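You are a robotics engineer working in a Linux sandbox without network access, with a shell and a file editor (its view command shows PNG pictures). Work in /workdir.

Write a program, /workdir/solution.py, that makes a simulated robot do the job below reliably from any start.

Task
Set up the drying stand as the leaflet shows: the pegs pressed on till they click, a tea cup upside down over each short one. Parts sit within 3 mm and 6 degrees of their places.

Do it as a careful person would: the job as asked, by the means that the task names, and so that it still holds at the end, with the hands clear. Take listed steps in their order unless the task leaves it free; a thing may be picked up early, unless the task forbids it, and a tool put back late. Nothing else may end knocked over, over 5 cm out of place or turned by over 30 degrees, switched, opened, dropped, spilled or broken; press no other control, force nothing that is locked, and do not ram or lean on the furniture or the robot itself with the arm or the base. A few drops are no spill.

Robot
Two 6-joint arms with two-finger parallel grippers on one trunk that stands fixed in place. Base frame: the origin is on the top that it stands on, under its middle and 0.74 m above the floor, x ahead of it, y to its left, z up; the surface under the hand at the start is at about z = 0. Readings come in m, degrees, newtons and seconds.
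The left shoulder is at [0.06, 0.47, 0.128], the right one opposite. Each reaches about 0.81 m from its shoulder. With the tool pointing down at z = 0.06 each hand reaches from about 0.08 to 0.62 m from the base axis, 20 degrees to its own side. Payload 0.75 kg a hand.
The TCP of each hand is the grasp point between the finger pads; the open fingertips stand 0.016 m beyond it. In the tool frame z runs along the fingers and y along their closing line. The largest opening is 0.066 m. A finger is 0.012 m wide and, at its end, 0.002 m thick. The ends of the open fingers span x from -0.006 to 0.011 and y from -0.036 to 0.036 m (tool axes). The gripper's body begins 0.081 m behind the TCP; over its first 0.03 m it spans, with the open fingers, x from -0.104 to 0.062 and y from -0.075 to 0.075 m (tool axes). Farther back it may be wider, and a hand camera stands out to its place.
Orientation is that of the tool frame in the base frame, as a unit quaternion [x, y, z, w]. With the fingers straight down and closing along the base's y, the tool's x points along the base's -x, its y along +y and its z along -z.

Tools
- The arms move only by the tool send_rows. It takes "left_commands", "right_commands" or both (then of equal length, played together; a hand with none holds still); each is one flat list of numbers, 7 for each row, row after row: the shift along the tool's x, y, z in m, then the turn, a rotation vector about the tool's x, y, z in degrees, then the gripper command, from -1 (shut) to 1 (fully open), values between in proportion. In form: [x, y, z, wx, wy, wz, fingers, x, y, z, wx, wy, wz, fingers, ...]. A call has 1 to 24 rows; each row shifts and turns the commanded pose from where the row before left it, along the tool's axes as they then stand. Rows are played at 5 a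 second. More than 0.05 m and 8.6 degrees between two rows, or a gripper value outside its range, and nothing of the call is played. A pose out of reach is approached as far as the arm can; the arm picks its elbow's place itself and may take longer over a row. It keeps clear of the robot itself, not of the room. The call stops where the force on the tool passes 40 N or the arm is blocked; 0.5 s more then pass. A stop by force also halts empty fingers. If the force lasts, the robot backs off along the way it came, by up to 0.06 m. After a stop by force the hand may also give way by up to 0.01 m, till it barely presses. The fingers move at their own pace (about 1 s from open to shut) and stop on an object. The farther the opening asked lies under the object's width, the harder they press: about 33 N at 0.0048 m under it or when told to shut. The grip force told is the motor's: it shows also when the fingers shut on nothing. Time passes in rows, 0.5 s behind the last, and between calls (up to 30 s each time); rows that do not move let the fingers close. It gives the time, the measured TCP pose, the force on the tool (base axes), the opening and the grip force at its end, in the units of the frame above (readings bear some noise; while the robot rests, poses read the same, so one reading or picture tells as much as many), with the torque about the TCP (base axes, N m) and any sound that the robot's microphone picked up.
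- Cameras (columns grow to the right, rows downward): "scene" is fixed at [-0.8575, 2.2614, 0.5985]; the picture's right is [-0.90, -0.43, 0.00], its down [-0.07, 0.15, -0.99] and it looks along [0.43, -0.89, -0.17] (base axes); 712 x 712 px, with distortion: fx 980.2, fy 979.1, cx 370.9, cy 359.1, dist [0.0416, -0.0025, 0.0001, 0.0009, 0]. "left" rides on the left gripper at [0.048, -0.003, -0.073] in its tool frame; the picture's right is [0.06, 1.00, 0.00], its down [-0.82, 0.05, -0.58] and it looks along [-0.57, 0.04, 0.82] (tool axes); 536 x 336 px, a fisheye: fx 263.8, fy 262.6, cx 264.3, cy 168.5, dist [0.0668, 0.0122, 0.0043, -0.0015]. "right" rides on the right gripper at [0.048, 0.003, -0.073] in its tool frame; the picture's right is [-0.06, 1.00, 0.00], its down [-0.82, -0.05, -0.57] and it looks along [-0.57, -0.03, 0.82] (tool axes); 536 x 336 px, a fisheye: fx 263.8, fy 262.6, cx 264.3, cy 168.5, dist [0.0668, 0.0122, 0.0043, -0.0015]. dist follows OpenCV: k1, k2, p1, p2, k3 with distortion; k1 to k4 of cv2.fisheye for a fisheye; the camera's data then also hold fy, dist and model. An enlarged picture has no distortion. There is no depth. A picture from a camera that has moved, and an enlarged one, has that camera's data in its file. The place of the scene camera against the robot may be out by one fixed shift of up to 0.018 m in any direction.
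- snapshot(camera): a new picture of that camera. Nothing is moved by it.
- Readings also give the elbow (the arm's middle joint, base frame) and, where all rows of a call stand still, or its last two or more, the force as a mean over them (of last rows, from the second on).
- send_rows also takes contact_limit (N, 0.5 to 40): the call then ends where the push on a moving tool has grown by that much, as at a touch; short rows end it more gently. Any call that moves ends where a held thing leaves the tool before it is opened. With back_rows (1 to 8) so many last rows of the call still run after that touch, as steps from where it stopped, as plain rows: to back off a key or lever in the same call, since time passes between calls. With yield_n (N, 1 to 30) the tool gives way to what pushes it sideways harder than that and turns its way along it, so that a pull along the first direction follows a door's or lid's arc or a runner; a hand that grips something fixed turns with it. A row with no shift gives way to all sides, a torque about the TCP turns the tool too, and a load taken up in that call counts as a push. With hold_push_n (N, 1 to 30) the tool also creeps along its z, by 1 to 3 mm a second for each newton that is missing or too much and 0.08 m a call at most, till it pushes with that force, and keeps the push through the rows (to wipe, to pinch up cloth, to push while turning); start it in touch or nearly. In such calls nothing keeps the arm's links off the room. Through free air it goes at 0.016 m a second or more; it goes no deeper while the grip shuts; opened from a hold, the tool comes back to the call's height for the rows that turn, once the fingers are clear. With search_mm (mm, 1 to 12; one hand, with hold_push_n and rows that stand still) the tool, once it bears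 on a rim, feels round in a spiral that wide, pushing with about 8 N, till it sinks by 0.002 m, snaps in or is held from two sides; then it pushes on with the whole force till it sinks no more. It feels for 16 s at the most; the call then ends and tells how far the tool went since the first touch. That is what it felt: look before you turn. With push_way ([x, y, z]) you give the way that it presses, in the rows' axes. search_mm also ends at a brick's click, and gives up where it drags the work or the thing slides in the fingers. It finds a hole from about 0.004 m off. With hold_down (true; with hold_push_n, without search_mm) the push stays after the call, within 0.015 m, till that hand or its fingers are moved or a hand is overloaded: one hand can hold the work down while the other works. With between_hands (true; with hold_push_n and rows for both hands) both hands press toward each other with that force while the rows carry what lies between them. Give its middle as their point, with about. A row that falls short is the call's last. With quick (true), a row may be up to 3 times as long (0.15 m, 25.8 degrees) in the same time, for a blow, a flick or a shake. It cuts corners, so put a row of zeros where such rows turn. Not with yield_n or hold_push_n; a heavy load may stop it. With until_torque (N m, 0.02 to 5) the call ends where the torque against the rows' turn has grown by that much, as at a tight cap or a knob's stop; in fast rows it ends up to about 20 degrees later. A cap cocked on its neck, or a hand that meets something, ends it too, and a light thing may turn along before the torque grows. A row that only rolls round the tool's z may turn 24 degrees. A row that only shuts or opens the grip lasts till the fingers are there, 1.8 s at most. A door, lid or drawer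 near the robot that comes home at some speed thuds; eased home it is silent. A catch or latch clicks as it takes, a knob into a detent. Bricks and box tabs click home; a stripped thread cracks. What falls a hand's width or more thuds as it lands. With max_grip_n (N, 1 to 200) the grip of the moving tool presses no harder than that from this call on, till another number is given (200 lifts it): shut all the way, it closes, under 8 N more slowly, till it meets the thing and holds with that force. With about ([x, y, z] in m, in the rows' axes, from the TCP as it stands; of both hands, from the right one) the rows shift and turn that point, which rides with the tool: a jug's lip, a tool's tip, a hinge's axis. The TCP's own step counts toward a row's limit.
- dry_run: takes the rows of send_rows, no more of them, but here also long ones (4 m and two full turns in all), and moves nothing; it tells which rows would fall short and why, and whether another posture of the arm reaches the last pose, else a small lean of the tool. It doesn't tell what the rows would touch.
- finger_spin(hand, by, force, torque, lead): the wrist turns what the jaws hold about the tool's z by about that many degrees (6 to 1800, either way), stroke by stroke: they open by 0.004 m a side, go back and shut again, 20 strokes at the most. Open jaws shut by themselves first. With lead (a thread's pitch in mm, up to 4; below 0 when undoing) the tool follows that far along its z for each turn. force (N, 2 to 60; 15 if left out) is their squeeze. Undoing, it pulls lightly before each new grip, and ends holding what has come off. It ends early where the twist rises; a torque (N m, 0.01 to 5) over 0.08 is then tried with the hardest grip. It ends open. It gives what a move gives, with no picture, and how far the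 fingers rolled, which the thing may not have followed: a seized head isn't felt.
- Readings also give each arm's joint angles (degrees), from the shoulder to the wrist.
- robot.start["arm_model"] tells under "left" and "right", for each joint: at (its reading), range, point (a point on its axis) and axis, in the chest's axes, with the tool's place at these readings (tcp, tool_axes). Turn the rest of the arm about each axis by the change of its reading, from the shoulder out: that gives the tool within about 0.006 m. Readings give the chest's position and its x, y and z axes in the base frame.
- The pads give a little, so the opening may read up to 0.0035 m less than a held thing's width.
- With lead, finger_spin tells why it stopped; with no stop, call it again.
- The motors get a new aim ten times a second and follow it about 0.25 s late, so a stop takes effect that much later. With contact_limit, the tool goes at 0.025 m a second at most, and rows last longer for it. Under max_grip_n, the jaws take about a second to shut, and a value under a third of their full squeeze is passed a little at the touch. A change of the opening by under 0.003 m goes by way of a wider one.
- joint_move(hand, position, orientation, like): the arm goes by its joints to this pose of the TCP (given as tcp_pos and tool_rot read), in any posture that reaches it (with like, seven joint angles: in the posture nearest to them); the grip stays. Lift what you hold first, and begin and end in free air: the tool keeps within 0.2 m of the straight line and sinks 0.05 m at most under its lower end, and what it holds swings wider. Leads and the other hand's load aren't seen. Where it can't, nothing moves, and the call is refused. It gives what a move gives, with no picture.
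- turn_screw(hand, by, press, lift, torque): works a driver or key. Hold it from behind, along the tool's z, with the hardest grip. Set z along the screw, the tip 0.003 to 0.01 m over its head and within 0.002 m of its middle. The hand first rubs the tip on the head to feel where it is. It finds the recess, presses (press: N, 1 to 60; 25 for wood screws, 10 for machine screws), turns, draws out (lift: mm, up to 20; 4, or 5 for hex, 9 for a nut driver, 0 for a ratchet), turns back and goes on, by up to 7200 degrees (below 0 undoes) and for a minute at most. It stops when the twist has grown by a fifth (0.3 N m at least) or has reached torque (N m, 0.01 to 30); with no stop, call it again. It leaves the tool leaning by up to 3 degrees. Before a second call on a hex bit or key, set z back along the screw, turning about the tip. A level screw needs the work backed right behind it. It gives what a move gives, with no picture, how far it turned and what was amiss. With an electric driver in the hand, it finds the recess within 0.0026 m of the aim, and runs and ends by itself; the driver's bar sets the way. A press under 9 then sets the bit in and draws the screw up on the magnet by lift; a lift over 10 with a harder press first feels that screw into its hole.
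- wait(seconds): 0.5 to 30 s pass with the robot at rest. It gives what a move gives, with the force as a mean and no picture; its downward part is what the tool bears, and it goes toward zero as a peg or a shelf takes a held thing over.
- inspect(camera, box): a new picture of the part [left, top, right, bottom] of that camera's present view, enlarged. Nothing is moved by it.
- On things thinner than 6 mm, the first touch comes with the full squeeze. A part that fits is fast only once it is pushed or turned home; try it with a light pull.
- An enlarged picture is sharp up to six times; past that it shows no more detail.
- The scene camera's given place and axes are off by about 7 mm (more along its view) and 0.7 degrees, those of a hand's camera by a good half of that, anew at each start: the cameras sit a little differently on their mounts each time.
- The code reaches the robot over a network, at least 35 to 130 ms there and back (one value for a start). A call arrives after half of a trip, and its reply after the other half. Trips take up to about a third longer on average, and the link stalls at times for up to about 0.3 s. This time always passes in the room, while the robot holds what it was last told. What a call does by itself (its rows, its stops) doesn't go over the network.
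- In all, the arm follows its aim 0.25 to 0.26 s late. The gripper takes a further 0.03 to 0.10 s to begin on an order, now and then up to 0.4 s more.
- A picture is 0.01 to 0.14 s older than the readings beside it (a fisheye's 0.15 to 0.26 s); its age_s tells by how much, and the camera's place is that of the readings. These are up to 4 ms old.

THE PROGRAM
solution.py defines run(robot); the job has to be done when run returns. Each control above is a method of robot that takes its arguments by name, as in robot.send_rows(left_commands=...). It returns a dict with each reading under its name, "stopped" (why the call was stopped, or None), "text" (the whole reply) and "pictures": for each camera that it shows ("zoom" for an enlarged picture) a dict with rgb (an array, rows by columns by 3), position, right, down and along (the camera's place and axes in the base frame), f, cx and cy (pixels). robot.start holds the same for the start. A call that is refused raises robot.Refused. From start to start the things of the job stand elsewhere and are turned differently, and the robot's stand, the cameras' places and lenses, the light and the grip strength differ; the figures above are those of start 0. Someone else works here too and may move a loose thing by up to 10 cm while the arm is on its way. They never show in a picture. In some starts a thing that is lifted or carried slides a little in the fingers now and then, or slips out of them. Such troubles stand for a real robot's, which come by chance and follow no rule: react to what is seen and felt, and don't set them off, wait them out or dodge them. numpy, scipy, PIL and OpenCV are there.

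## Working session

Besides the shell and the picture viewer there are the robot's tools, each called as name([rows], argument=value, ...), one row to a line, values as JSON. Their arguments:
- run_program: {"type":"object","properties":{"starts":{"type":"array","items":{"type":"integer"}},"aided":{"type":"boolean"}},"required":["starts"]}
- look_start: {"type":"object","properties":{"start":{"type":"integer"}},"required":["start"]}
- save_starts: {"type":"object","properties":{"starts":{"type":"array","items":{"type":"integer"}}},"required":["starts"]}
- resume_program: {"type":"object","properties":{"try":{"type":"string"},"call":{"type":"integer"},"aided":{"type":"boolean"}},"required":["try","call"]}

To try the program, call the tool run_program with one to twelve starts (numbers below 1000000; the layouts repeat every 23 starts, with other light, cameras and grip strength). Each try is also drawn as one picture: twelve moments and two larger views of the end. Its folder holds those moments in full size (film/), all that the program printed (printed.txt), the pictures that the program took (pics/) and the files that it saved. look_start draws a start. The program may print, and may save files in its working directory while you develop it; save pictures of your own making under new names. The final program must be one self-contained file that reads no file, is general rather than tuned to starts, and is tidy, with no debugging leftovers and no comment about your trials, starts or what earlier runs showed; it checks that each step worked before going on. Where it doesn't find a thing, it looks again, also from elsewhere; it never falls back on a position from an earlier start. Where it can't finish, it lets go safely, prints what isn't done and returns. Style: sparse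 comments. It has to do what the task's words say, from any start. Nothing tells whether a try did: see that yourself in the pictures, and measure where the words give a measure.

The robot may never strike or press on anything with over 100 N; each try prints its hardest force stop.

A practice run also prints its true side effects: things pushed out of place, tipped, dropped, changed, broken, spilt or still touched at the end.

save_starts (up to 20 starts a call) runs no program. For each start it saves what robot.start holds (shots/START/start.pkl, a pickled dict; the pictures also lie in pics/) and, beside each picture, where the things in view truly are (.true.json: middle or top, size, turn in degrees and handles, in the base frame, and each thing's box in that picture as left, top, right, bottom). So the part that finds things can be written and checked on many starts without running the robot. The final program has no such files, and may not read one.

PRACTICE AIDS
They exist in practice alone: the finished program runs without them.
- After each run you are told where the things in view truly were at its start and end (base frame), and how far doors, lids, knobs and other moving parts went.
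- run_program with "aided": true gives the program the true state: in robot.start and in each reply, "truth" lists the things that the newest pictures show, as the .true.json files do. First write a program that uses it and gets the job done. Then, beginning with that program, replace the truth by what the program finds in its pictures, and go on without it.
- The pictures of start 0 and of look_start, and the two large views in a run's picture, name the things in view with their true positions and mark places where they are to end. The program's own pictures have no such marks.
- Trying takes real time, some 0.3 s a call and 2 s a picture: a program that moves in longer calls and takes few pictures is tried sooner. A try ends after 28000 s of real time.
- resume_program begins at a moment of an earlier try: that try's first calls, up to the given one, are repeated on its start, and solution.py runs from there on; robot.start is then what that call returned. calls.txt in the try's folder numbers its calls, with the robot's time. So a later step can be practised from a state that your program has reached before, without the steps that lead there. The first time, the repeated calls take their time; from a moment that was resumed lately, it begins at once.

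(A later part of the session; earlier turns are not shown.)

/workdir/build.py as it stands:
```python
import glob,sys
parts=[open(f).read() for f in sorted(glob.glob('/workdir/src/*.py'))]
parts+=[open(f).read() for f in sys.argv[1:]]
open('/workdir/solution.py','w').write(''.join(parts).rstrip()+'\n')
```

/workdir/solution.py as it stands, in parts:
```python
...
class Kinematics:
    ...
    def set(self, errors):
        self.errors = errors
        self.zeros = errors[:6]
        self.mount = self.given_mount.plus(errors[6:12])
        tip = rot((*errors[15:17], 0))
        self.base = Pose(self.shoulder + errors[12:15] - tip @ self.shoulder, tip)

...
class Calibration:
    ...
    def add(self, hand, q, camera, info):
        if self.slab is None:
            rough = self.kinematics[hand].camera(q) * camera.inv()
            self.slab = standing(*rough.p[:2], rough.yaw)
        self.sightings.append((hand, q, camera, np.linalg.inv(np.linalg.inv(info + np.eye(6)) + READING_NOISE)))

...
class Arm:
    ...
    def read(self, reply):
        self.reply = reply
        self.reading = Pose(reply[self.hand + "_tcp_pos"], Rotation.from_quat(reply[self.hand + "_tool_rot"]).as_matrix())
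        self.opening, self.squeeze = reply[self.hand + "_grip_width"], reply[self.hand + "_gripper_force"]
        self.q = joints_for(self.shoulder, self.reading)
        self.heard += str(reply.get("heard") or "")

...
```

run_program(starts=[94,95,96,97,98,99,101,102,103,104,105,106])

```text
start 94: the program ran to its end; ended at 700 s after 396 calls; force stops 0; side effects: none; picture: runs/019_start94/film.png
truly, at the start (base frame, m): 
truly, at the end (base frame, m): stone slab middle [0.394, -0.114, 0.016], turned -87.0 degrees; small tea cup middle [0.435, 0.005, 0.05], turned -124.0 degrees; saucer hoop middle [0.347, -0.024, 0.058], turned 93.0 degrees; small tea cup middle [0.449, -0.228, 0.05], turned 98.0 degrees; saucer hoop middle [0.351, -0.096, 0.058], turned -87.0 degrees; small tea cup middle [0.445, -0.15, 0.05], turned 105.0 degrees; saucer hoop middle [0.344, 0.012, 0.058], turned -87.0 degrees; small tea cup middle [0.44, -0.072, 0.05], turned 143.0 degrees; saucer hoop middle [0.349, -0.061, 0.058], turned -87.0 degrees; spoon holder middle [0.354, -0.163, 0.055], turned -87.0 degrees; teal divider middle [0.355, -0.163, 0.068], turned -177.0 degrees; tall flask peg middle [0.359, -0.238, 0.075], turned -61.0 degrees; clear housing middle [0.338, 0.395, 0.049], turned 90.0 degrees; clear housing middle [0.243, 0.395, 0.049], turned 90.0 degrees; clear housing middle [0.433, 0.395, 0.049], turned 90.0 degrees; swan neck spout middle [0.286, 0.31, 0.078], turned 0.0 degrees
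MISSED short peg [-0.4 -1.3 11.6 -0.2 -0.1 -0.2] 
MISSED short peg [ 1.2 -2.9 10.7 -0.4 -0.6  0.1] 
MISSED hoop [ 3.2 -3.   8.2 -1.2 -0.   0.8] 
The drying stand is set up.
real 999 s, cpu 63 s, 198 MB

start 95: the program ran to its end; ended at 735 s after 393 calls; force stops 0; side effects: none; picture: runs/019_start95/film.png
truly, at the start (base frame, m): 
truly, at the end (base frame, m): stone slab middle [0.388, -0.095, 0.016], turned -85.0 degrees; small tea cup middle [0.425, 0.027, 0.05], turned -137.0 degrees; saucer hoop middle [0.335, 0.029, 0.058], turned 94.0 degrees; small tea cup middle [0.445, -0.208, 0.05], turned -38.0 degrees; saucer hoop middle [0.344, -0.079, 0.058], turned 94.0 degrees; small tea cup middle [0.431, -0.051, 0.05], turned 112.0 degrees; saucer hoop middle [0.338, -0.007, 0.058], turned 95.0 degrees; small tea cup middle [0.438, -0.129, 0.05], turned -91.0 degrees; saucer hoop middle [0.342, -0.043, 0.058], turned 95.0 degrees; spoon holder middle [0.35, -0.145, 0.055], turned 94.0 degrees; teal divider middle [0.35, -0.144, 0.068], turned -176.0 degrees; tall flask peg middle [0.356, -0.22, 0.075], turned -167.0 degrees; clear housing middle [0.338, 0.445, 0.049], turned 90.0 degrees; clear housing middle [0.243, 0.445, 0.049], turned 90.0 degrees; swan neck spout middle [0.286, 0.36, 0.078], turned 0.0 degrees; clear housing middle [0.433, 0.445, 0.049], turned 90.0 degrees
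MISSED short peg [-0.2 -1.9 11.6 -0.2 -0.2 -0.2] 
The drying stand is set up.
real 1042 s, cpu 62 s, 202 MB

start 96: the program ran to its end; ended at 729 s after 418 calls; force stops 0; side effects: none; picture: runs/019_start96/film.png
truly, at the start (base frame, m): 
truly, at the end (base frame, m): stone slab middle [0.352, -0.149, 0.016], turned -91.0 degrees; small tea cup middle [0.402, -0.031, 0.05], turned -177.0 degrees; saucer hoop middle [0.311, -0.056, 0.058], turned 89.0 degrees; small tea cup middle [0.397, -0.266, 0.05], turned 1.0 degrees; saucer hoop middle [0.311, -0.092, 0.058], turned -91.0 degrees; small tea cup middle [0.401, -0.11, 0.05], turned -150.0 degrees; saucer hoop middle [0.311, -0.02, 0.058], turned -91.0 degrees; small tea cup middle [0.4, -0.187, 0.05], turned 16.0 degrees; saucer hoop middle [0.31, -0.128, 0.058], turned -90.0 degrees; spoon holder middle [0.31, -0.194, 0.055], turned -91.0 degrees; teal divider middle [0.309, -0.194, 0.068], turned -1.0 degrees; tall flask peg middle [0.308, -0.269, 0.075], turned -50.0 degrees; clear housing middle [0.288, 0.395, 0.049], turned 90.0 degrees; clear housing middle [0.383, 0.395, 0.049], turned 90.0 degrees; clear housing middle [0.193, 0.395, 0.049], turned 90.0 degrees; swan neck spout middle [0.236, 0.31, 0.078], turned 0.0 degrees
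MISSED short peg [ 1.   0.8 11.5  0.4 -0.8 -0.1] 
MISSED short peg [-1.2 -0.3 10.8  0.2 -0.3  0.3] 
MISSED spoon holder [ 2.1  1.9  9.   0.9 -0.5  0.1] 
MISSED spoon holder [ 1.5  0.6  9.   0.5 -0.2 -0. ] 
The drying stand is set up.
real 1049 s, cpu 65 s, 200 MB

start 97: the program ran to its end; ended at 699 s after 406 calls; force stops 0; side effects: none; picture: runs/019_start97/film.png
truly, at the start (base frame, m): 
truly, at the end (base frame, m): stone slab middle [0.349, -0.178, 0.016], turned -88.0 degrees; small tea cup middle [0.393, -0.059, 0.05], turned 22.0 degrees; saucer hoop middle [0.303, -0.05, 0.058], turned 92.0 degrees; small tea cup middle [0.4, -0.293, 0.05], turned -174.0 degrees; saucer hoop middle [0.304, -0.087, 0.058], turned -89.0 degrees; small tea cup middle [0.395, -0.136, 0.05], turned -106.0 degrees; saucer hoop middle [0.307, -0.159, 0.058], turned -89.0 degrees; small tea cup middle [0.398, -0.215, 0.05], turned 148.0 degrees; saucer hoop middle [0.306, -0.123, 0.058], turned -88.0 degrees; spoon holder middle [0.308, -0.225, 0.055], turned 92.0 degrees; teal divider middle [0.308, -0.225, 0.068], turned 2.0 degrees; tall flask peg middle [0.311, -0.301, 0.075], turned 52.0 degrees; clear housing middle [0.338, 0.345, 0.049], turned 90.0 degrees; clear housing middle [0.243, 0.345, 0.049], turned 90.0 degrees; flow knob middle [0.238, 0.435, 0.013], turned -90.0 degrees; yellow drain cap middle [0.238, 0.495, 0.011], turned -90.0 degrees
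MISSED short peg [ 1.7  0.8 12.5  0.4 -0.5 -0.3] 
MISSED short peg [-1.2  1.3 12.4  0.5 -0.1  0.2] 
The drying stand is set up.
real 1020 s, cpu 60 s, 200 MB

start 98: the program ran to its end; ended at 873 s after 441 calls; force stops 0; side effects: none; picture: runs/019_start98/film.png
truly, at the start (base frame, m): 
truly, at the end (base frame, m): stone slab middle [0.377, -0.032, 0.016], turned -86.0 degrees; small tea cup middle [0.421, 0.011, 0.05], turned 132.0 degrees; saucer hoop middle [0.334, -0.015, 0.058], turned 93.0 degrees; small tea cup middle [0.418, 0.089, 0.05], turned -140.0 degrees; saucer hoop middle [0.331, 0.021, 0.058], turned 94.0 degrees; small tea cup middle [0.432, -0.146, 0.05], turned 133.0 degrees; saucer hoop middle [0.327, 0.092, 0.058], turned 94.0 degrees; small tea cup middle [0.426, -0.067, 0.05], turned 125.0 degrees; saucer hoop middle [0.329, 0.057, 0.058], turned -87.0 degrees; spoon holder middle [0.337, -0.081, 0.055], turned -86.0 degrees; teal divider middle [0.337, -0.081, 0.068], turned 4.0 degrees; tall flask peg middle [0.343, -0.156, 0.075], turned -164.0 degrees; clear housing middle [0.338, 0.445, 0.049], turned 90.0 degrees; clear housing middle [0.243, 0.445, 0.049], turned 90.0 degrees; swan neck spout middle [0.286, 0.36, 0.078], turned 0.0 degrees; clear housing middle [0.433, 0.445, 0.049], turned 90.0 degrees
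Looking again: the short peg is not between the fingers
MISSED hoop [ 0.1 -1.4  9.  -0.7 -0.5  0.1] 
The drying stand is set up.
real 1126 s, cpu 71 s, 229 MB

start 99: the program ran to its end; ended at 694 s after 393 calls; force stops 0; side effects: none; picture: runs/019_start99/film.png
truly, at the start (base frame, m): stone slab middle [0.401, -0.179, 0.016], turned -88.0 degrees; small tea cup middle [0.339, -0.389, 0.03], turned 76.0 degrees; saucer hoop middle [0.345, 0.144, 0.038], turned -125.0 degrees; small tea cup middle [0.326, -0.494, 0.03], turned 76.0 degrees; saucer hoop middle [0.347, 0.075, 0.038], turned -86.0 degrees; small tea cup middle [0.448, -0.415, 0.03], turned 82.0 degrees; saucer hoop middle [0.554, 0.14, 0.038], turned -65.0 degrees; small tea cup middle [0.464, -0.509, 0.03], turned 107.0 degrees; saucer hoop middle [0.451, 0.06, 0.038], turned -103.0 degrees; spoon holder middle [0.214, -0.484, 0.035], turned -95.0 degrees; teal divider middle [0.256, 0.031, 0.05], turned -61.0 degrees; short peg middle [0.276, 0.181, 0.024], turned 6.0 degrees; short peg middle [0.207, -0.37, 0.024], turned 160.0 degrees; short peg middle [0.24, -0.267, 0.024], turned -120.0 degrees; short peg middle [0.25, -0.132, 0.024], turned 26.0 degrees; tall flask peg middle [0.126, 0.023, 0.055], turned -5.0 degrees
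truly, at the end (base frame, m): stone slab middle [0.401, -0.179, 0.016], turned -88.0 degrees; small tea cup middle [0.447, -0.137, 0.05], turned -135.0 degrees; saucer hoop middle [0.357, -0.124, 0.058], turned 91.0 degrees; small tea cup middle [0.452, -0.293, 0.05], turned 173.0 degrees; saucer hoop middle [0.358, -0.16, 0.058], turned -89.0 degrees; small tea cup middle [0.45, -0.216, 0.05], turned 98.0 degrees; saucer hoop middle [0.356, -0.088, 0.058], turned -88.0 degrees; small tea cup middle [0.444, -0.06, 0.05], turned 53.0 degrees; saucer hoop middle [0.355, -0.052, 0.058], turned -89.0 degrees; spoon holder middle [0.36, -0.226, 0.055], turned -88.0 degrees; teal divider middle [0.36, -0.226, 0.068], turned 2.0 degrees; tall flask peg middle [0.362, -0.302, 0.075], turned 97.0 degrees; clear housing middle [0.338, 0.345, 0.049], turned 90.0 degrees; clear housing middle [0.243, 0.345, 0.049], turned 90.0 degrees; flow knob middle [0.238, 0.435, 0.013], turned -90.0 degrees; yellow drain cap middle [0.238, 0.495, 0.011], turned -90.0 degrees
MISSED short peg [ 1.2  0.4 11.4  0.4 -0.4 -0.3] 
MISSED tall peg [ 0.9  1.  14.2  0.4 -0.7 -0.3] 
The drying stand is set up.
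real 1044 s, cpu 62 s, 200 MB

start 101: the program ran to its end; ended at 851 s after 431 calls; force stops 0; side effects: none; picture: runs/019_start101/film.png
truly, at the start (base frame, m): stone slab middle [0.372, -0.108, 0.016], turned -89.0 degrees; small tea cup middle [0.347, -0.32, 0.03], turned 91.0 degrees; saucer hoop middle [0.265, 0.182, 0.038], turned -54.0 degrees; small tea cup middle [0.337, -0.413, 0.03], turned 81.0 degrees; saucer hoop middle [0.331, 0.083, 0.038], turned -99.0 degrees; small tea cup middle [0.549, -0.303, 0.03], turned 126.0 degrees; saucer hoop middle [0.439, 0.266, 0.038], turned -94.0 degrees; small tea cup middle [0.462, -0.351, 0.03], turned 108.0 degrees; saucer hoop middle [0.449, 0.212, 0.038], turned -91.0 degrees; spoon holder middle [0.523, -0.517, 0.035], turned -115.0 degrees; teal divider middle [0.189, 0.07, 0.05], turned -124.0 degrees; short peg middle [0.433, 0.143, 0.024], turned -103.0 degrees; short peg middle [0.054, -0.124, 0.024], turned -159.0 degrees; short peg middle [0.155, -0.261, 0.024], turned -63.0 degrees; short peg middle [0.173, -0.344, 0.024], turned -147.0 degrees; tall flask peg middle [0.23, -0.507, 0.055], turned -110.0 degrees
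truly, at the end (base frame, m): stone slab middle [0.372, -0.108, 0.016], turned -89.0 degrees; small tea cup middle [0.421, -0.224, 0.05], turned -123.0 degrees; saucer hoop middle [0.329, -0.089, 0.058], turned -89.0 degrees; small tea cup middle [0.421, -0.147, 0.05], turned -82.0 degrees; saucer hoop middle [0.328, -0.053, 0.058], turned -89.0 degrees; small tea cup middle [0.419, -0.068, 0.05], turned -173.0 degrees; saucer hoop middle [0.327, 0.019, 0.058], turned -89.0 degrees; small tea cup middle [0.419, 0.01, 0.05], turned -57.0 degrees; saucer hoop middle [0.328, -0.017, 0.058], turned -89.0 degrees; spoon holder middle [0.33, -0.155, 0.055], turned 91.0 degrees; teal divider middle [0.33, -0.156, 0.068], turned 1.0 degrees; tall flask peg middle [0.332, -0.231, 0.075], turned 66.0 degrees; clear housing middle [0.338, 0.445, 0.049], turned 90.0 degrees; clear housing middle [0.243, 0.445, 0.049], turned 90.0 degrees; clear housing middle [0.433, 0.445, 0.049], turned 90.0 degrees; flow knob middle [0.238, 0.535, 0.013], turned -90.0 degrees
Looking again: the short peg is no longer where it was
The drying stand is set up.
real 1145 s, cpu 69 s, 231 MB

start 102: the program ran to its end; ended at 696 s after 390 calls; force stops 0; side effects: none; picture: runs/019_start102/film.png
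truly, at the start (base frame, m): 
truly, at the end (base frame, m): stone slab middle [0.386, -0.122, 0.016], turned -94.0 degrees; small tea cup middle [0.427, -0.241, 0.05], turned -103.0 degrees; saucer hoop middle [0.348, -0.064, 0.058], turned -94.0 degrees; small tea cup middle [0.441, -0.008, 0.05], turned -78.0 degrees; saucer hoop middle [0.345, -0.1, 0.058], turned -94.0 degrees; small tea cup middle [0.436, -0.085, 0.05], turned 142.0 degrees; saucer hoop middle [0.35, -0.027, 0.058], turned 86.0 degrees; small tea cup middle [0.431, -0.164, 0.05], turned 55.0 degrees; saucer hoop middle [0.352, 0.009, 0.058], turned -94.0 degrees; spoon holder middle [0.341, -0.165, 0.055], turned -94.0 degrees; teal divider middle [0.341, -0.164, 0.068], turned -4.0 degrees; tall flask peg middle [0.336, -0.241, 0.076], turned 4.0 degrees; clear housing middle [0.338, 0.345, 0.049], turned 90.0 degrees; flow knob middle [0.238, 0.435, 0.013], turned -90.0 degrees; yellow drain cap middle [0.238, 0.495, 0.011], turned -90.0 degrees; clear housing middle [0.433, 0.345, 0.049], turned 90.0 degrees
The drying stand is set up.
real 991 s, cpu 62 s, 201 MB

start 103: the program ran to its end; ended at 803 s after 476 calls; force stops 0; side effects: none; picture: runs/019_start103/film.png
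truly, at the start (base frame, m): 
truly, at the end (base frame, m): stone slab middle [0.394, -0.206, 0.016], turned -87.0 degrees; small tea cup middle [0.449, -0.32, 0.05], turned 75.0 degrees; saucer hoop middle [0.349, -0.153, 0.058], turned 93.0 degrees; small tea cup middle [0.445, -0.243, 0.05], turned 136.0 degrees; saucer hoop middle [0.351, -0.189, 0.058], turned -87.0 degrees; small tea cup middle [0.436, -0.087, 0.05], turned -19.0 degrees; saucer hoop middle [0.345, -0.08, 0.058], turned 93.0 degrees; small tea cup middle [0.439, -0.165, 0.05], turned -87.0 degrees; saucer hoop middle [0.346, -0.117, 0.058], turned -87.0 degrees; spoon holder middle [0.354, -0.255, 0.055], turned -87.0 degrees; teal divider middle [0.354, -0.255, 0.068], turned 3.0 degrees; tall flask peg middle [0.36, -0.331, 0.076], turned 40.0 degrees; clear housing middle [0.338, 0.345, 0.049], turned 90.0 degrees; clear housing middle [0.243, 0.345, 0.049], turned 90.0 degrees; flow knob middle [0.238, 0.435, 0.013], turned -90.0 degrees; clear housing middle [0.433, 0.345, 0.049], turned 90.0 degrees
MISSED short peg [ 0.6  1.2 11.2  0.6 -0.7 -0.4] 
MISSED short peg [ 1.2  0.6 11.3  0.2 -0.8  0.3] 
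The drying stand is set up.
real 1129 s, cpu 78 s, 201 MB

start 104: the program ran to its end; ended at 948 s after 500 calls; force stops 0; side effects: none; picture: runs/019_start104/film.png
truly, at the start (base frame, m): stone slab middle [0.363, -0.082, 0.016], turned -91.0 degrees; small tea cup middle [0.31, -0.322, 0.03], turned 104.0 degrees; saucer hoop middle [0.26, 0.212, 0.038], turned -123.0 degrees; small tea cup middle [0.303, -0.423, 0.03], turned 70.0 degrees; saucer hoop middle [0.353, 0.219, 0.038], turned -111.0 degrees; small tea cup middle [0.425, -0.301, 0.03], turned 99.0 degrees; saucer hoop middle [0.584, 0.212, 0.038], turned -128.0 degrees; small tea cup middle [0.391, -0.429, 0.03], turned 70.0 degrees; saucer hoop middle [0.495, 0.174, 0.038], turned -90.0 degrees; spoon holder middle [0.17, -0.294, 0.035], turned 107.0 degrees; teal divider middle [0.179, 0.125, 0.05], turned -56.0 degrees; short peg middle [0.283, 0.299, 0.024], turned 112.0 degrees; short peg middle [0.446, 0.12, 0.024], turned -13.0 degrees; short peg middle [0.109, -0.045, 0.024], turned 157.0 degrees; short peg middle [0.184, -0.001, 0.024], turned 155.0 degrees; tall flask peg middle [0.118, -0.161, 0.055], turned 165.0 degrees
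truly, at the end (base frame, m): stone slab middle [0.363, -0.082, 0.016], turned -91.0 degrees; small tea cup middle [0.41, -0.122, 0.05], turned 106.0 degrees; saucer hoop middle [0.323, 0.012, 0.058], turned 89.0 degrees; small tea cup middle [0.409, -0.199, 0.05], turned 91.0 degrees; saucer hoop middle [0.322, -0.024, 0.058], turned 89.0 degrees; small tea cup middle [0.411, -0.043, 0.05], turned 140.0 degrees; saucer hoop middle [0.324, 0.048, 0.058], turned -91.0 degrees; small tea cup middle [0.414, 0.034, 0.05], turned -107.0 degrees; saucer hoop middle [0.321, -0.06, 0.058], turned -91.0 degrees; spoon holder middle [0.32, -0.127, 0.055], turned 88.0 degrees; teal divider middle [0.32, -0.127, 0.068], turned -2.0 degrees; tall flask peg middle [0.319, -0.202, 0.075], turned 105.0 degrees; swan neck spout middle [0.286, 0.36, 0.078], turned 0.0 degrees
MISSED short peg [ 1.3 -1.3 10.8 -0.4 -0.6 -0.1] 
Looking again: the short peg is no longer where it was
MISSED hoop [ 0.2 -0.8  4.3 -0.5 -0.4 -0.2] 
MISSED hoop [ 0.8 -1.7  5.5 -0.7 -0.4  0.1] 
The drying stand is set up.
real 1253 s, cpu 77 s, 218 MB

start 105: the program ran to its end; ended at 891 s after 493 calls; force stops 0; side effects: none; picture: runs/019_start105/film.png
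truly, at the start (base frame, m): 
truly, at the end (base frame, m): stone slab middle [0.379, -0.2, 0.016], turned -89.0 degrees; small tea cup middle [0.426, -0.159, 0.05], turned -17.0 degrees; saucer hoop middle [0.334, -0.108, 0.058], turned 91.0 degrees; small tea cup middle [0.43, -0.314, 0.05], turned 155.0 degrees; saucer hoop middle [0.336, -0.181, 0.058], turned 91.0 degrees; small tea cup middle [0.424, -0.081, 0.05], turned -76.0 degrees; saucer hoop middle [0.333, -0.073, 0.058], turned 91.0 degrees; small tea cup middle [0.428, -0.236, 0.05], turned -173.0 degrees; saucer hoop middle [0.335, -0.145, 0.058], turned 91.0 degrees; spoon holder middle [0.339, -0.247, 0.055], turned 91.0 degrees; teal divider middle [0.338, -0.247, 0.068], turned 2.0 degrees; tall flask peg middle [0.34, -0.322, 0.075], turned 18.0 degrees; swan neck spout middle [0.286, 0.26, 0.078], turned 0.0 degrees
Looking again: the short peg is no longer where it was
MISSED short peg [ 1.   1.3 12.   0.2 -0.7 -0.1] 
MISSED tall peg [-0.4  0.8 11.3  0.2 -0.3 -0.4] 
The drying stand is set up.
real 1249 s, cpu 80 s, 237 MB

start 106: the program ran to its end; ended at 689 s after 384 calls; force stops 0; side effects: none; picture: runs/019_start106/film.png
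truly, at the start (base frame, m): 
truly, at the end (base frame, m): stone slab middle [0.353, -0.237, 0.016], turned -100.0 degrees; small tea cup middle [0.38, -0.359, 0.05], turned -65.0 degrees; saucer hoop middle [0.316, -0.209, 0.058], turned -100.0 degrees; small tea cup middle [0.421, -0.131, 0.05], turned 139.0 degrees; saucer hoop middle [0.327, -0.139, 0.058], turned -100.0 degrees; small tea cup middle [0.394, -0.283, 0.05], turned -105.0 degrees; saucer hoop middle [0.333, -0.103, 0.058], turned -100.0 degrees; small tea cup middle [0.406, -0.207, 0.05], turned -91.0 degrees; saucer hoop middle [0.322, -0.174, 0.058], turned 81.0 degrees; spoon holder middle [0.304, -0.275, 0.055], turned -100.0 degrees; teal divider middle [0.303, -0.275, 0.068], turned -10.0 degrees; tall flask peg middle [0.291, -0.35, 0.075], turned 77.0 degrees; yellow drain cap middle [0.238, 0.445, 0.011], turned -90.0 degrees; clear housing middle [0.338, 0.295, 0.049], turned 90.0 degrees; clear housing middle [0.243, 0.295, 0.049], turned 90.0 degrees; flow knob middle [0.238, 0.385, 0.013], turned -90.0 degrees
MISSED hoop [ 2.3 -1.5  6.9 -0.7 -0.1  0.1] 
MISSED hoop [ 0.5 -0.5  4.9 -0.3  0.3  0.4] 
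MISSED hoop [ 0.7 -1.4  5.8 -0.5 -0.3 -0.2] 
The drying stand is set up.
real 1008 s, cpu 60 s, 199 MB
```

```bash
cd /workdir; export OMP_NUM_THREADS=1 OPENBLAS_NUM_THREADS=1; for r in 014 015 016 017 019; do echo $r $(ls -d runs/${r}_start* | wc -l) $(cat runs/${r}_start*/trace.txt | grep MISSED | awk '{print $2}' | sort | uniq -c); done; ls runs/019_start104; cat t40.py | head -20; python t40.py 019 | tail -5; grep -B14 "not between" runs/019_start98/trace.txt | cut -c1-200
```

```text
014 12 5 divider 6 hoop 10 short 2 tall
015 12 7 divider 4 hoop 5 short 2 spoon 1 tall
016 12 1 divider 25 hoop 6 short 1 spoon 1 tall
017 12 14 hoop 9 short 5 spoon 5 tall
019 12 7 hoop 12 short 2 spoon 2 tall
calls.txt
film
film.png
log.pkl
pics
printed.txt
rec.pkl
solution.py
state.pkl
states.pkl
trace.txt
import glob,re,numpy as np,sys
np.set_printoptions(precision=1,suppress=True,linewidth=170)
rows=[]
for d in sorted(sum([glob.glob('runs/%s_start*'%r) for r in sys.argv[1:]],[])):
    L=open(d+'/trace.txt').read().split('\n'); kind=None
    v=lambda l:np.array(re.search(r'\[(.*?)\]',l).group(1).split(),float)
    for i,l in enumerate(L):
        if l.startswith(' PLAN'): kind=l.split()[1]; hand='left' if ' left ' in l else 'right'
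        if l.startswith(' entered') and kind=='cup':
            e=v(l); j=i
            while j<len(L) and not L[j].startswith(' refit cup'): j+=1
            if j>=len(L): continue
            r=v(L[j]); k=j
            while not L[k].startswith('  slab error'): k+=1
            s=v(L[k]); k=i
            while not L[k].startswith('  slab error'): k-=1
            s0=v(L[k])
            rows.append((d,*e[:2],*(r[:2]-s),*(r[:2]-s0)))
A=np.array([r[1:] for r in rows]); print(len(A))
print('mean',A.mean(0),'std',A.std(0)); n=np.hypot(A[:,2],A[:,3]); print('final pct',np.percentile(n,[50,75,90,100]))
after minus entered [0.2 0.3] [0.5 0.5] [0.7 0.9 1.4 1.7]
runs/019_start103 [-0.3  0.4  0.   1.8  0.2  1.3]
runs/019_start103 [0.4 0.  1.8 0.6 1.7 0.7]
runs/019_start105 [-0.4  0.2 -0.6  1.7 -0.5  1.6]
runs/019_start105 [-0.6 -0.  -2.1  0.8 -2.   0.9]
   align [ 0.1  1.3  6.4  0.6 -0.6  0.1] -0.1 N 
   align [ 0.4  0.2  5.3  0.4 -0.4 -0.1] -1.4 N 
   lower [ 0.4  0.2 20.3  0.4 -0.4 -0.1] -1.4 N 
   lower [-0.5 -1.3  9.8 -0.1  0.1 -0.2] 4.4 N 
   lower [-0.3 -0.8  4.  -0.2  0.1 -0.1] 9.2 N snap
 entered [-0.3 -0.8  0.  -0.2  0.1 -0.1] snap
 fingers 0.040 -> 0.0404
 PLAN short peg right cost 0.0 lean 0 turn 0 [ 0.183 -0.155  0.   ] tilt 0 -> 3 [ 0.43  -0.145  0.02 ] 0 250.5
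  travel right [-1.2 -0.6 -0.6 -0.4 -0.   0.4] 258.6
 refit short peg None 1 [  0.4  -0.2  -0.    0.    0.  -14.7] 1.00 140
   align [-0.2 -0.8  0.7 -0.3  0.   0.2] -0.6 N 
 fingers 0.000 -> 0.0000
 GIVE UP 261.5 [ 0.18  -0.155  0.039] 0.0 time_s: 261.5 left_tcp_pos: [0.3028, 0.4525, 0.311] left_tool_rot: [0.001, 1.0, 0.014, 0.019] left_contact_force: [3.5, 0.1, 1.4] left_mean force: [2.67, -0.2
 fingers 0.040 -> 0.0399
Looking again: the short peg is not between the fingers
```

```bash
cd /workdir; sed -n 40,200p src/30_slab.py; cat src/40_calibration.py; python build.py; wc solution.py; python -m pyflakes solution.py 2>&1 | head; awk 'length>130' solution.py | wc -l; awk '{print length}' solution.py | sort -n | tail -3
```

```text
    stone = cv2.blur(sample(view.colour("stone"), uv) * seen, (11, 11))
    ridge = ramp(gray - cv2.morphologyEx(gray, cv2.MORPH_OPEN, np.ones((5, 5))), 5, 45) * seen * (stone > 0.3)
    ridge = cv2.GaussianBlur(ridge.astype("f4"), (0, 0), 1)
    wood = (sample(view.colour("wood"), uv) * seen).astype("f4")
    signs = np.array([(1, 1), (1, -1), (-1, -1), (-1, 1)])
    best = (-np.inf,)
    for yaw in np.arange(-21, 22, 3) * DEG:
        for scale in (0.94, 1.0, 1.06):
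            def corners(x, y, a, b):
                p = (signs * (a, b) + (x, y)) @ rot_z(yaw)[:2, :2].T * scale / cell
                return [np.round((p[:, ::-1] + (100, 75)) * 16).astype(np.int32)]
            lines, body = np.zeros((2, 150, 200), "f4")
            for frame in FRAMES:
                cv2.polylines(lines, corners(*frame), True, 1, 1, shift=4)
            cv2.fillPoly(body, corners(0, 0, *SLAB_HALF), 1, shift=4)
            lines = cv2.GaussianBlur(lines, (0, 0), 1)
            lines -= cv2.GaussianBlur(lines, (0, 0), 4)
            score = (cv2.matchTemplate(ridge, lines, cv2.TM_CCORR) / scale
                     - 0.01 * cv2.matchTemplate(wood, body, cv2.TM_CCORR))
            _, top, _, (j, i) = cv2.minMaxLoc(score)
            if top > best[0]:
                best = (top, standing(xs[i + 75], ys[j + 100], yaw), scale)
    top, slab, scale = best
    seen_at = view.project(slab(RIMS * (scale, scale, 1)))
    keep = view.inside(seen_at)
    start = slab.inv() * view.pose
    camera = solve_pose(lambda c: (view.lens(c.inv()(RIMS[keep])) - seen_at[keep]).ravel() / 10, start, start,
                        spread(1, 1, 1, 0.03, 0.03, 0.03))[0]
    return camera, top


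def slab_marks(view, camera, reach):
    """The frames' rims and the slab's far edges in the picture: model points, pixels and normals."""
    to_camera = camera.inv()
    offsets = np.arange(-reach, reach + 0.01, 0.5)[None]
    ray = EDGES - camera.p
    ahead = (ray * EDGE_NORMALS).sum(1, keepdims=True)
    touch = EDGE_NORMALS * -ray[:, 2:] + UP * ahead
    points = EDGES + SLAB_ROUND * touch / np.linalg.norm(touch, axis=1, keepdims=True)
    uv, t, n = edge_frames(view, to_camera, points, np.cross(EDGE_NORMALS, UP))
    n *= np.sign(((view.lens(to_camera(points + EDGE_NORMALS * 1e-3)) - uv) * n).sum(1, keepdims=True))
    warm = view.rgb[..., 0] - 0.5 * view.rgb[..., 2]
    shift, height = best_peak(profiles(warm, uv, t, n, offsets + 1) - profiles(warm, uv, t, n, offsets - 1), offsets[0])
    at = uv + n * shift[:, None]
    good = ((height > 6) & (ahead[:, 0] > 0.005) & view.visible(at, 5)
            & (sample(view.colour("stone"), at - 4 * n) > 0.5) & (sample(view.colour("wood"), at + 3.5 * n) > 0.5))
    rims = rim_marks(view, to_camera, RIMS, RIM_NORMALS, reach)
    return [np.vstack(v) for v in zip(rims, (points[good], at[good], n[good]))]


def track_slab(view, prior, prior_info, reaches=(6, 4, 2.5, 2)):
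    """The camera's pose in the slab's frame, the picture's information on it and the number of marks that fit."""
    camera, info, fitting = prior, np.zeros((6, 6)), 0
    for reach in reaches:
        points, at, n = slab_marks(view, camera, reach)
        if len(points) < 8:
            return prior, np.zeros((6, 6)), 0
        sigma = max(0.4, reach / 5)
        camera, info, r = solve_pose(lambda c: ((view.lens(c.inv()(points)) - at) * n).sum(1) / sigma,
                                     camera, prior, prior_info, 3)
        fitting = int((np.abs(r) < 1.5).sum())
    return camera, info, fitting


# --------------------------------------------------------------- calibration

ARM_SPREAD = np.r_[np.array([2, 1, 1, 3, 3, 3]) * DEG, [3 * MM] * 3, [0.4 * DEG] * 3,
                   1 * MM, 1 * MM, 1.5 * MM, 0.25 * DEG, 0.25 * DEG]
READING_NOISE = np.diag(np.square([0.25 * MM] * 3 + [0.06 * DEG] * 3))


class Kinematics:
    """One arm's true geometry: joint zeros, the camera's mount and the seat of its base."""

    def __init__(self, shoulder, mount):
        self.shoulder = shoulder
        self.given_mount = mount
        self.set(np.zeros(len(ARM_SPREAD)))

    def set(self, errors):
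        self.errors = errors
        self.zeros = errors[:6]
        self.mount = self.given_mount.plus(errors[6:12])
        tip = rot((*errors[15:17], 0))
        self.base = Pose(self.shoulder + errors[12:15] - tip @ self.shoulder, tip)

    def tool(self, q):
        return self.base * chain(self.shoulder, q + self.zeros)[0]

    def camera(self, q):
        return self.tool(q) * self.mount

    def joints(self, tool):
        return joints_for(self.shoulder, self.base.inv() * tool) - self.zeros

    def joints_of(self, picture):
        return joints_for(self.shoulder, camera_reading(picture) * self.given_mount.inv())


class Calibration:
    """Fits both arms' errors and the slab's pose to the hand cameras' sightings of the slab."""

    def __init__(self, kinematics):
        self.kinematics = kinematics
        self.sightings = []
        self.slab = None

    def add(self, hand, q, camera, info):
        if self.slab is None:
            rough = self.kinematics[hand].camera(q) * camera.inv()
            self.slab = standing(*rough.p[:2], rough.yaw)
        self.sightings.append((hand, q, camera, np.linalg.inv(np.linalg.inv(info + np.eye(6)) + READING_NOISE)))

    def _set(self, x):
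        n = len(ARM_SPREAD)
        for i, hand in enumerate(HANDS):
            self.kinematics[hand].set(x[i * n:(i + 1) * n])
        self.slab = standing(*x[-3:])

    def _misfits(self, x):
        self._set(x)
        to_slab = self.slab.inv()
        return np.array([(to_slab * self.kinematics[hand].camera(q)).minus(camera)
                         for hand, q, camera, _ in self.sightings])

    def solve(self):
        """Returns each sighting's misfit as a chi-square."""
        x = np.r_[(*(self.kinematics[hand].errors for hand in HANDS), self.slab.p[:2], self.slab.yaw)]
        prior = np.diag(np.r_[np.tile(ARM_SPREAD, 2) ** -2, 0, 0, 0])
        weights = np.array([s[3] for s in self.sightings])
        for softness in (1e6, 1e4, 300, 30, 30):
            r = self._misfits(x)
            jac = np.stack([self._misfits(x + d) - r for d in np.eye(len(x)) * 1e-6], -1) / 1e-6
            chi = np.einsum("ni,nij,nj->n", r, weights, r)
            weighted = np.einsum("nik,nij->nkj", jac, weights / (1 + chi / softness)[:, None, None])
            normal = np.einsum("nkj,njl->kl", weighted, jac) + prior
            x = x - np.linalg.solve(normal, np.einsum("nkj,nj->k", weighted, r) + prior @ x)
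        r = self._misfits(x)
        return np.einsum("ni,nij,nj->n", r, weights, r)


class HandView(View):
    """A hand camera's picture, placed by the arm's joint angles, with the fingers masked."""

    def __init__(self, picture, gain, hand, kinematics, q, opening):
        super().__init__(picture, gain, None)
        self.hand, self.kinematics, self.q, self.opening = hand, kinematics, q, opening
        self.aimed = chain(kinematics.shoulder, q)[0] * kinematics.given_mount
        self.aimed = self.aimed.inv() * camera_reading(picture)
        self.place()

    def place(self):
        self.tool = self.kinematics.tool(self.q)
        self.pose = self.tool * self.kinematics.mount * self.aimed
        self.hidden = self.paint(finger_pieces(self.opening), self.tool, 2 + int(self.focal[0] / 200))


def calibrate(views, kinematics):
    """Sets the arms' errors; returns the slab's pose and how many pictures of each hand agree with it."""
    fit = Calibration(kinematics)
    for hand in HANDS:
        spotted = sorted(((*spot_slab(view), view) for view in views if view.hand == hand), key=lambda s: -s[1])
        for camera, score, view in spotted[:5]:
            camera, info, marks = track_slab(view, camera, spread(*[0.03] * 3, *[0.1] * 3))
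            if score > max(35, 0.55 * spotted[0][1]) and marks > 80:
                fit.add(hand, view.q, camera, info)
    for reaches in ((6, 4, 2.5, 2), (4, 2.5, 2), (2.5, 2), None):
        if not fit.sightings:
            return None, dict.fromkeys(HANDS, 0)
        misfits = fit.solve()
        for view in views:
            view.place()
        if reaches is None:
            return fit.slab, {hand: sum(s[0] == hand and m < 60 for s, m in zip(fit.sightings, misfits)) for hand in HANDS}
        fit.sightings = []
        for view in views:
            camera, info, marks = track_slab(view, fit.slab.inv() * view.pose, spread(*[0.01] * 3, *[0.03] * 3), reaches)
            if marks > 70:
                fit.add(view.hand, view.q, camera, info)


 1806 11052 85229 solution.py
python3.13: No module named pyflakes
6
133
133
144
```

```bash
cd /workdir; cat > chk.py <<'EOF'
"""stdin lines: start slabx slaby yaw cupx cupy x4 (mm)"""
import sys,pickle,os,numpy as np
E=[]
for l in sys.stdin:
    v=l.split()
    if not v: continue
    d='runs/%s_start%s'%(sys.argv[1],v[0]); v=np.array(v[1:],float); yaw=np.radians(v[2]+90)
    if os.path.exists(d+'/state.pkl'):
        R=pickle.load(open(d+'/state.pkl','rb'))['slab'][1]; own=np.arctan2(R[1,0],R[0,0]); yaw=np.clip(own,yaw-0.0087,yaw+0.0087)
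    c,s=np.cos(yaw),np.sin(yaw); P=(v[3:].reshape(-1,2)-v[:2])@np.array([[c,-s],[s,c]]); P=P[np.argsort(-P[:,1])]
    e=P-[(48,117-78*i) for i in range(4)]; E+=list(e); print(d,np.hypot(*e.T).round(1))
E=np.array(E); print('mean',E.mean(0).round(2),'std',E.std(0).round(2),'max',np.hypot(*E.T).max().round(1))
EOF
python chk.py 019 <<'EOF'
94 394 -114 -87 435 5 449 -228 445 -150 440 -72
95 388 -95 -85 425 27 445 -208 431 -51 438 -129
96 352 -149 -91 402 -31 397 -266 401 -110 400 -187
97 349 -178 -88 393 -59 400 -293 395 -136 398 -215
98 377 -32 -86 421 11 418 89 432 -146 426 -67
99 401 -179 -88 447 -137 452 -293 450 -216 444 -60
101 372 -108 -89 421 -224 421 -147 419 -68 419 10
102 386 -122 -94 427 -241 441 -8 436 -85 431 -164
103 394 -206 -87 449 -320 445 -243 436 -87 439 -165
104 363 -82 -91 410 -122 409 -199 411 -43 414 34
105 379 -200 -89 426 -159 430 -314 424 -81 428 -236
106 353 -237 -100 380 -359 421 -131 394 -283 406 -207
EOF
cat > unused.py <<'EOF'
import ast,re,collections
s=open('solution.py').read(); t=ast.parse(s); c=collections.Counter(re.findall(r'[A-Za-z_]\w*',s))
names=set()
for n in ast.walk(t):
    if isinstance(n,(ast.FunctionDef,ast.ClassDef)): names.add(n.name)
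    if isinstance(n,ast.Name) and isinstance(n.ctx,ast.Store): names.add(n.id)
    if isinstance(n,ast.Attribute) and isinstance(n.ctx,ast.Store): names.add(n.attr)
    if isinstance(n,ast.alias): names.add(n.asname or n.name)
print([n for n in names if c[n]<2 and not n.startswith('__')])
for f in ast.walk(t):
    if isinstance(f,ast.FunctionDef):
        loads={n.id for n in ast.walk(f) if isinstance(n,ast.Name) and isinstance(n.ctx,ast.Load)}
        st={n.id for n in ast.walk(f) if isinstance(n,ast.Name) and isinstance(n.ctx,ast.Store)}|{a.arg for a in f.args.args}
        u=st-loads-{'_','self'}
        if u: print(f.name,u)
for i,l in enumerate(s.split('\n')):
    if len(l)>125: print(i+1,len(l),l.strip()[:60])
print('triple blanks',len(re.findall(r'\n{4,}',s)))
EOF
python unused.py
```

```text
runs/019_start94 [0.6 0.5 0.9 0.5]
runs/019_start95 [1.  1.3 1.5 2. ]
runs/019_start96 [2.1 1.  2.2 1.1]
runs/019_start97 [0.7 1.2 0.5 1.6]
runs/019_start98 [1.6 1.4 1.7 1.2]
runs/019_start99 [2.1 2.  0.7 1.7]
runs/019_start101 [2.1 0.2 1.3 2.1]
runs/019_start102 [1.  1.4 0.3 1.4]
runs/019_start103 [0.8 1.  1.2 0.5]
runs/019_start104 [0.3 1.6 0.2 1.6]
runs/019_start105 [0.8 0.8 1.7 1.7]
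runs/019_start106 [1.5 1.  0.6 1.5]
mean [-0.2   0.49] std [0.9  0.82] max 2.2
['wrap', 'on_level']
662 131 pieces = [turned((19.7, rim), (19.7, 2.7), (11, 11)), turned
882 133 local = ([(0, 0, *SLAB_HALF, SLAB_ROUND, SLAB_TOP)] + [(x, y
1029 131 self.read(self.robot.joint_move(hand=self.hand, position=pos
1376 133 return {(arm, grip, lean): stance(arm, grip, lean, turns, bo
1412 126 """A move that sets a toppled cup on its rim, or so nearly t
1421 144 turns = [t for t in turns if min(stances(arms, CUP, t, boxes
1561 133 if self.arm.slack(tool) < -0.01 or room_for(self.arm, [tool]
triple blanks 0
```

```bash
cd /workdir; python t40.py 016 017 019 | head -4; grep -h -A1 "entered" runs/019_start9[4-6]/trace.txt | grep -B1 "0.066" | grep entered | head -12;  grep -A26 "PLAN cup" runs/019_start96/trace.txt | sed -n 1,52p | cut -c1-120
```

```text
159
mean [0.  0.1 0.2 0.4 0.2 0.3] std [0.5 0.5 0.7 0.7 0.7 0.7]
final pct [0.8 1.2 1.7 2.7]
after minus entered [0.1 0.4] [0.6 0.6] [0.7 1.1 1.4 2.5]
 entered [ 0.3  0.4  0.7  0.2 -0.2  0.1] 
 entered [ 0.4  0.3  0.3  0.1 -0.2  0. ] 
 entered [ 0.4  0.1 -0.1  0.2 -0.3  0.1] 
 entered [ 0.3  0.  -0.1  0.2 -0.2  0.2] 
 entered [ 0.1  1.1 -0.5 -0.2  0.2  0.4] 
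 entered [-0.4 -0.1 -0.   0.  -0.   0.2] 
 entered [-0.2  1.4 -0.3  0.6  0.5 -0. ] 
 entered [-1.   0.8  0.4  0.7  0.4  0.1] 
 entered [-1.4 -0.6  0.5 -0.3  0.2  0.3] 
 entered [-0.6  0.9  1.   0.5 -0.2  0. ] 
 entered [-0.6 -0.9  0.7  0.2  0.   0. ] 
 entered [-0.4 -0.   0.5  0.3  0.  -0.4] 
 PLAN cup right cost 0.2 lean 12 turn 0 [ 0.258 -0.378 -0.   ] tilt 0 -> 0 [ 0.402 -0.037  0.02 ] 0 280.7
  travel right [-1.9 -0.4 -0.   0.1  0.2 -0. ] 292.9
 refit cup None 1 [-0.5  0.3 -0.  -0.  -0.  -1.5] 0.91 140
 refit cup None 1 [-0.4  0.4  0.   0.  -0.  19.8] 0.99 140
 refit cup None 1 [-0.6  0.5 -0.  -0.   0.   1.3] 0.96 54
 refit tall peg None 1 [-0.2  0.6 -0.  -0.   0.  27.1] 0.98 64
   align [-0.2 -1.4  1.7 -0.3 -0.1 -0.3] 3.4 N 
   align [ 0.7  0.7  1.  -0.  -0.4  0.1] -1.9 N 
 fingers 0.000 -> 0.0477
  travel right [ 0.6 -0.  -3.5 -0.1  0.2  0.2] 303.6
 inhand [-0.7  0.3  0.2 -0.1  0.  -0. ] [(78/98 79/98 78/98 76/98 79/98 76/97 43/110 38/106)] 0.0477
 slab marks 85 of 63 [ 0.1 -0.5 -0.3  0.1 -0.  -0.1]
  slab error [-0.2  0.2] True
   align [ 2.4  1.1  6.   0.2 -0.6  0.1] -2.7 N 
   align [ 0.  -0.1  3.4  0.  -0.1  0.2] -2.8 N 
   align [-0.1  0.4  3.2  0.1 -0.2 -0.2] -2.2 N 
   lower [-0.1  0.4  2.2  0.1 -0.2 -0.2] -2.2 N 
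   lower [-0.2  0.4  0.   0.1 -0.2 -0.4] -1.2 N 
   align [-0.2  0.4  1.   0.1 -0.2 -0.4] -1.2 N 
   lower [-0.2  0.4  0.7  0.1 -0.2 -0.4] -1.2 N 
   lower [-0.4  0.4 -0.2  0.1 -0.2 -0.4] -0.5 N 
 entered [-0.4  0.4  0.1  0.1 -0.2 -0.4] 
 fingers 0.066 -> 0.0654
 refit cup 0 1 [ 0.3  1.1  0.   0.  -0.   5.8] 0.74 140
 slab marks 88 of 69 [ 0.2  0.2 -0.3 -0.  -0.  -0. ]
  slab error [-0.4 -0.2] True
 PLAN cup right cost 0.0 lean 0 turn 0 [ 0.38  -0.367 -0.   ] tilt 0 -> 1 [ 0.4   -0.115  0.02 ] 0 314.6
  travel right [-1.1 -0.4  0.4 -0.  -0.2  0.4] 323.9
 refit cup None 1 [-0.4 -0.1 -0.   0.   0.  -3.8] 0.86 140
 refit cup None 1 [0. 0. 0. 0. 0. 0.] 0.00 0
 refit tall peg None 1 [-0.3  0.  -0.  -0.  -0.  -8.6] 0.96 106
   align [-0.7  0.6  0.4 -0.1  0.1 -0.2] -0.4 N 
 fingers 0.000 -> 0.0480
  travel right [ 0.6  1.1 -1.7 -0.4  0.3  0. ] 338.4
 inhand [ 0.6  0.4  0.2  0.1 -0.5  0. ] [(93/97)] 0.048
 slab marks 112 of 80 [ 0.3  0.2 -0.1 -0.   0.  -0.1]
  slab error [-0.1 -0.1] True
   align [ 1.5  1.6  6.5  0.4 -0.5  0.2] -2.4 N 
   align [-1.5 -1.1  1.   0.1  0.  -0.1] -2.7 N 
   align [-0.8 -0.1  1.6  0.3 -0.1 -0.1] -2.8 N 
   align [-0.1  0.5  1.7  0.5 -0.3 -0.1] -2.7 N 
   lower [-0.1  0.5  0.7  0.5 -0.3 -0.1] -2.7 N 
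   lower [ 1.   1.2  0.7  0.6 -0.5 -0.1] -2.2 N 
   align [ 1.   1.2  1.7  0.6 -0.5 -0.1] -2.2 N 
   align [ 0.4  0.4  1.   0.4 -0.5  0.1] -1.9 N 
   lower [ 0.4  0.4  0.7  0.4 -0.5  0.1] -1.9 N 
   lower [ 0.3  0.1  0.5  0.4 -0.4  0.1] -1.2 N 
 entered [ 0.3  0.1  0.8  0.4 -0.4  0.1] 
 fingers 0.066 -> 0.0661
 refit cup 1 1 [ 1.  -0.3 -0.2 -0.4  0.  -0.5] 0.92 140
 slab marks 189 of 109 [ 0.5  0.2 -0.2 -0.   0.1 -0.1]
  slab error [-0.1 -0.1] True
```

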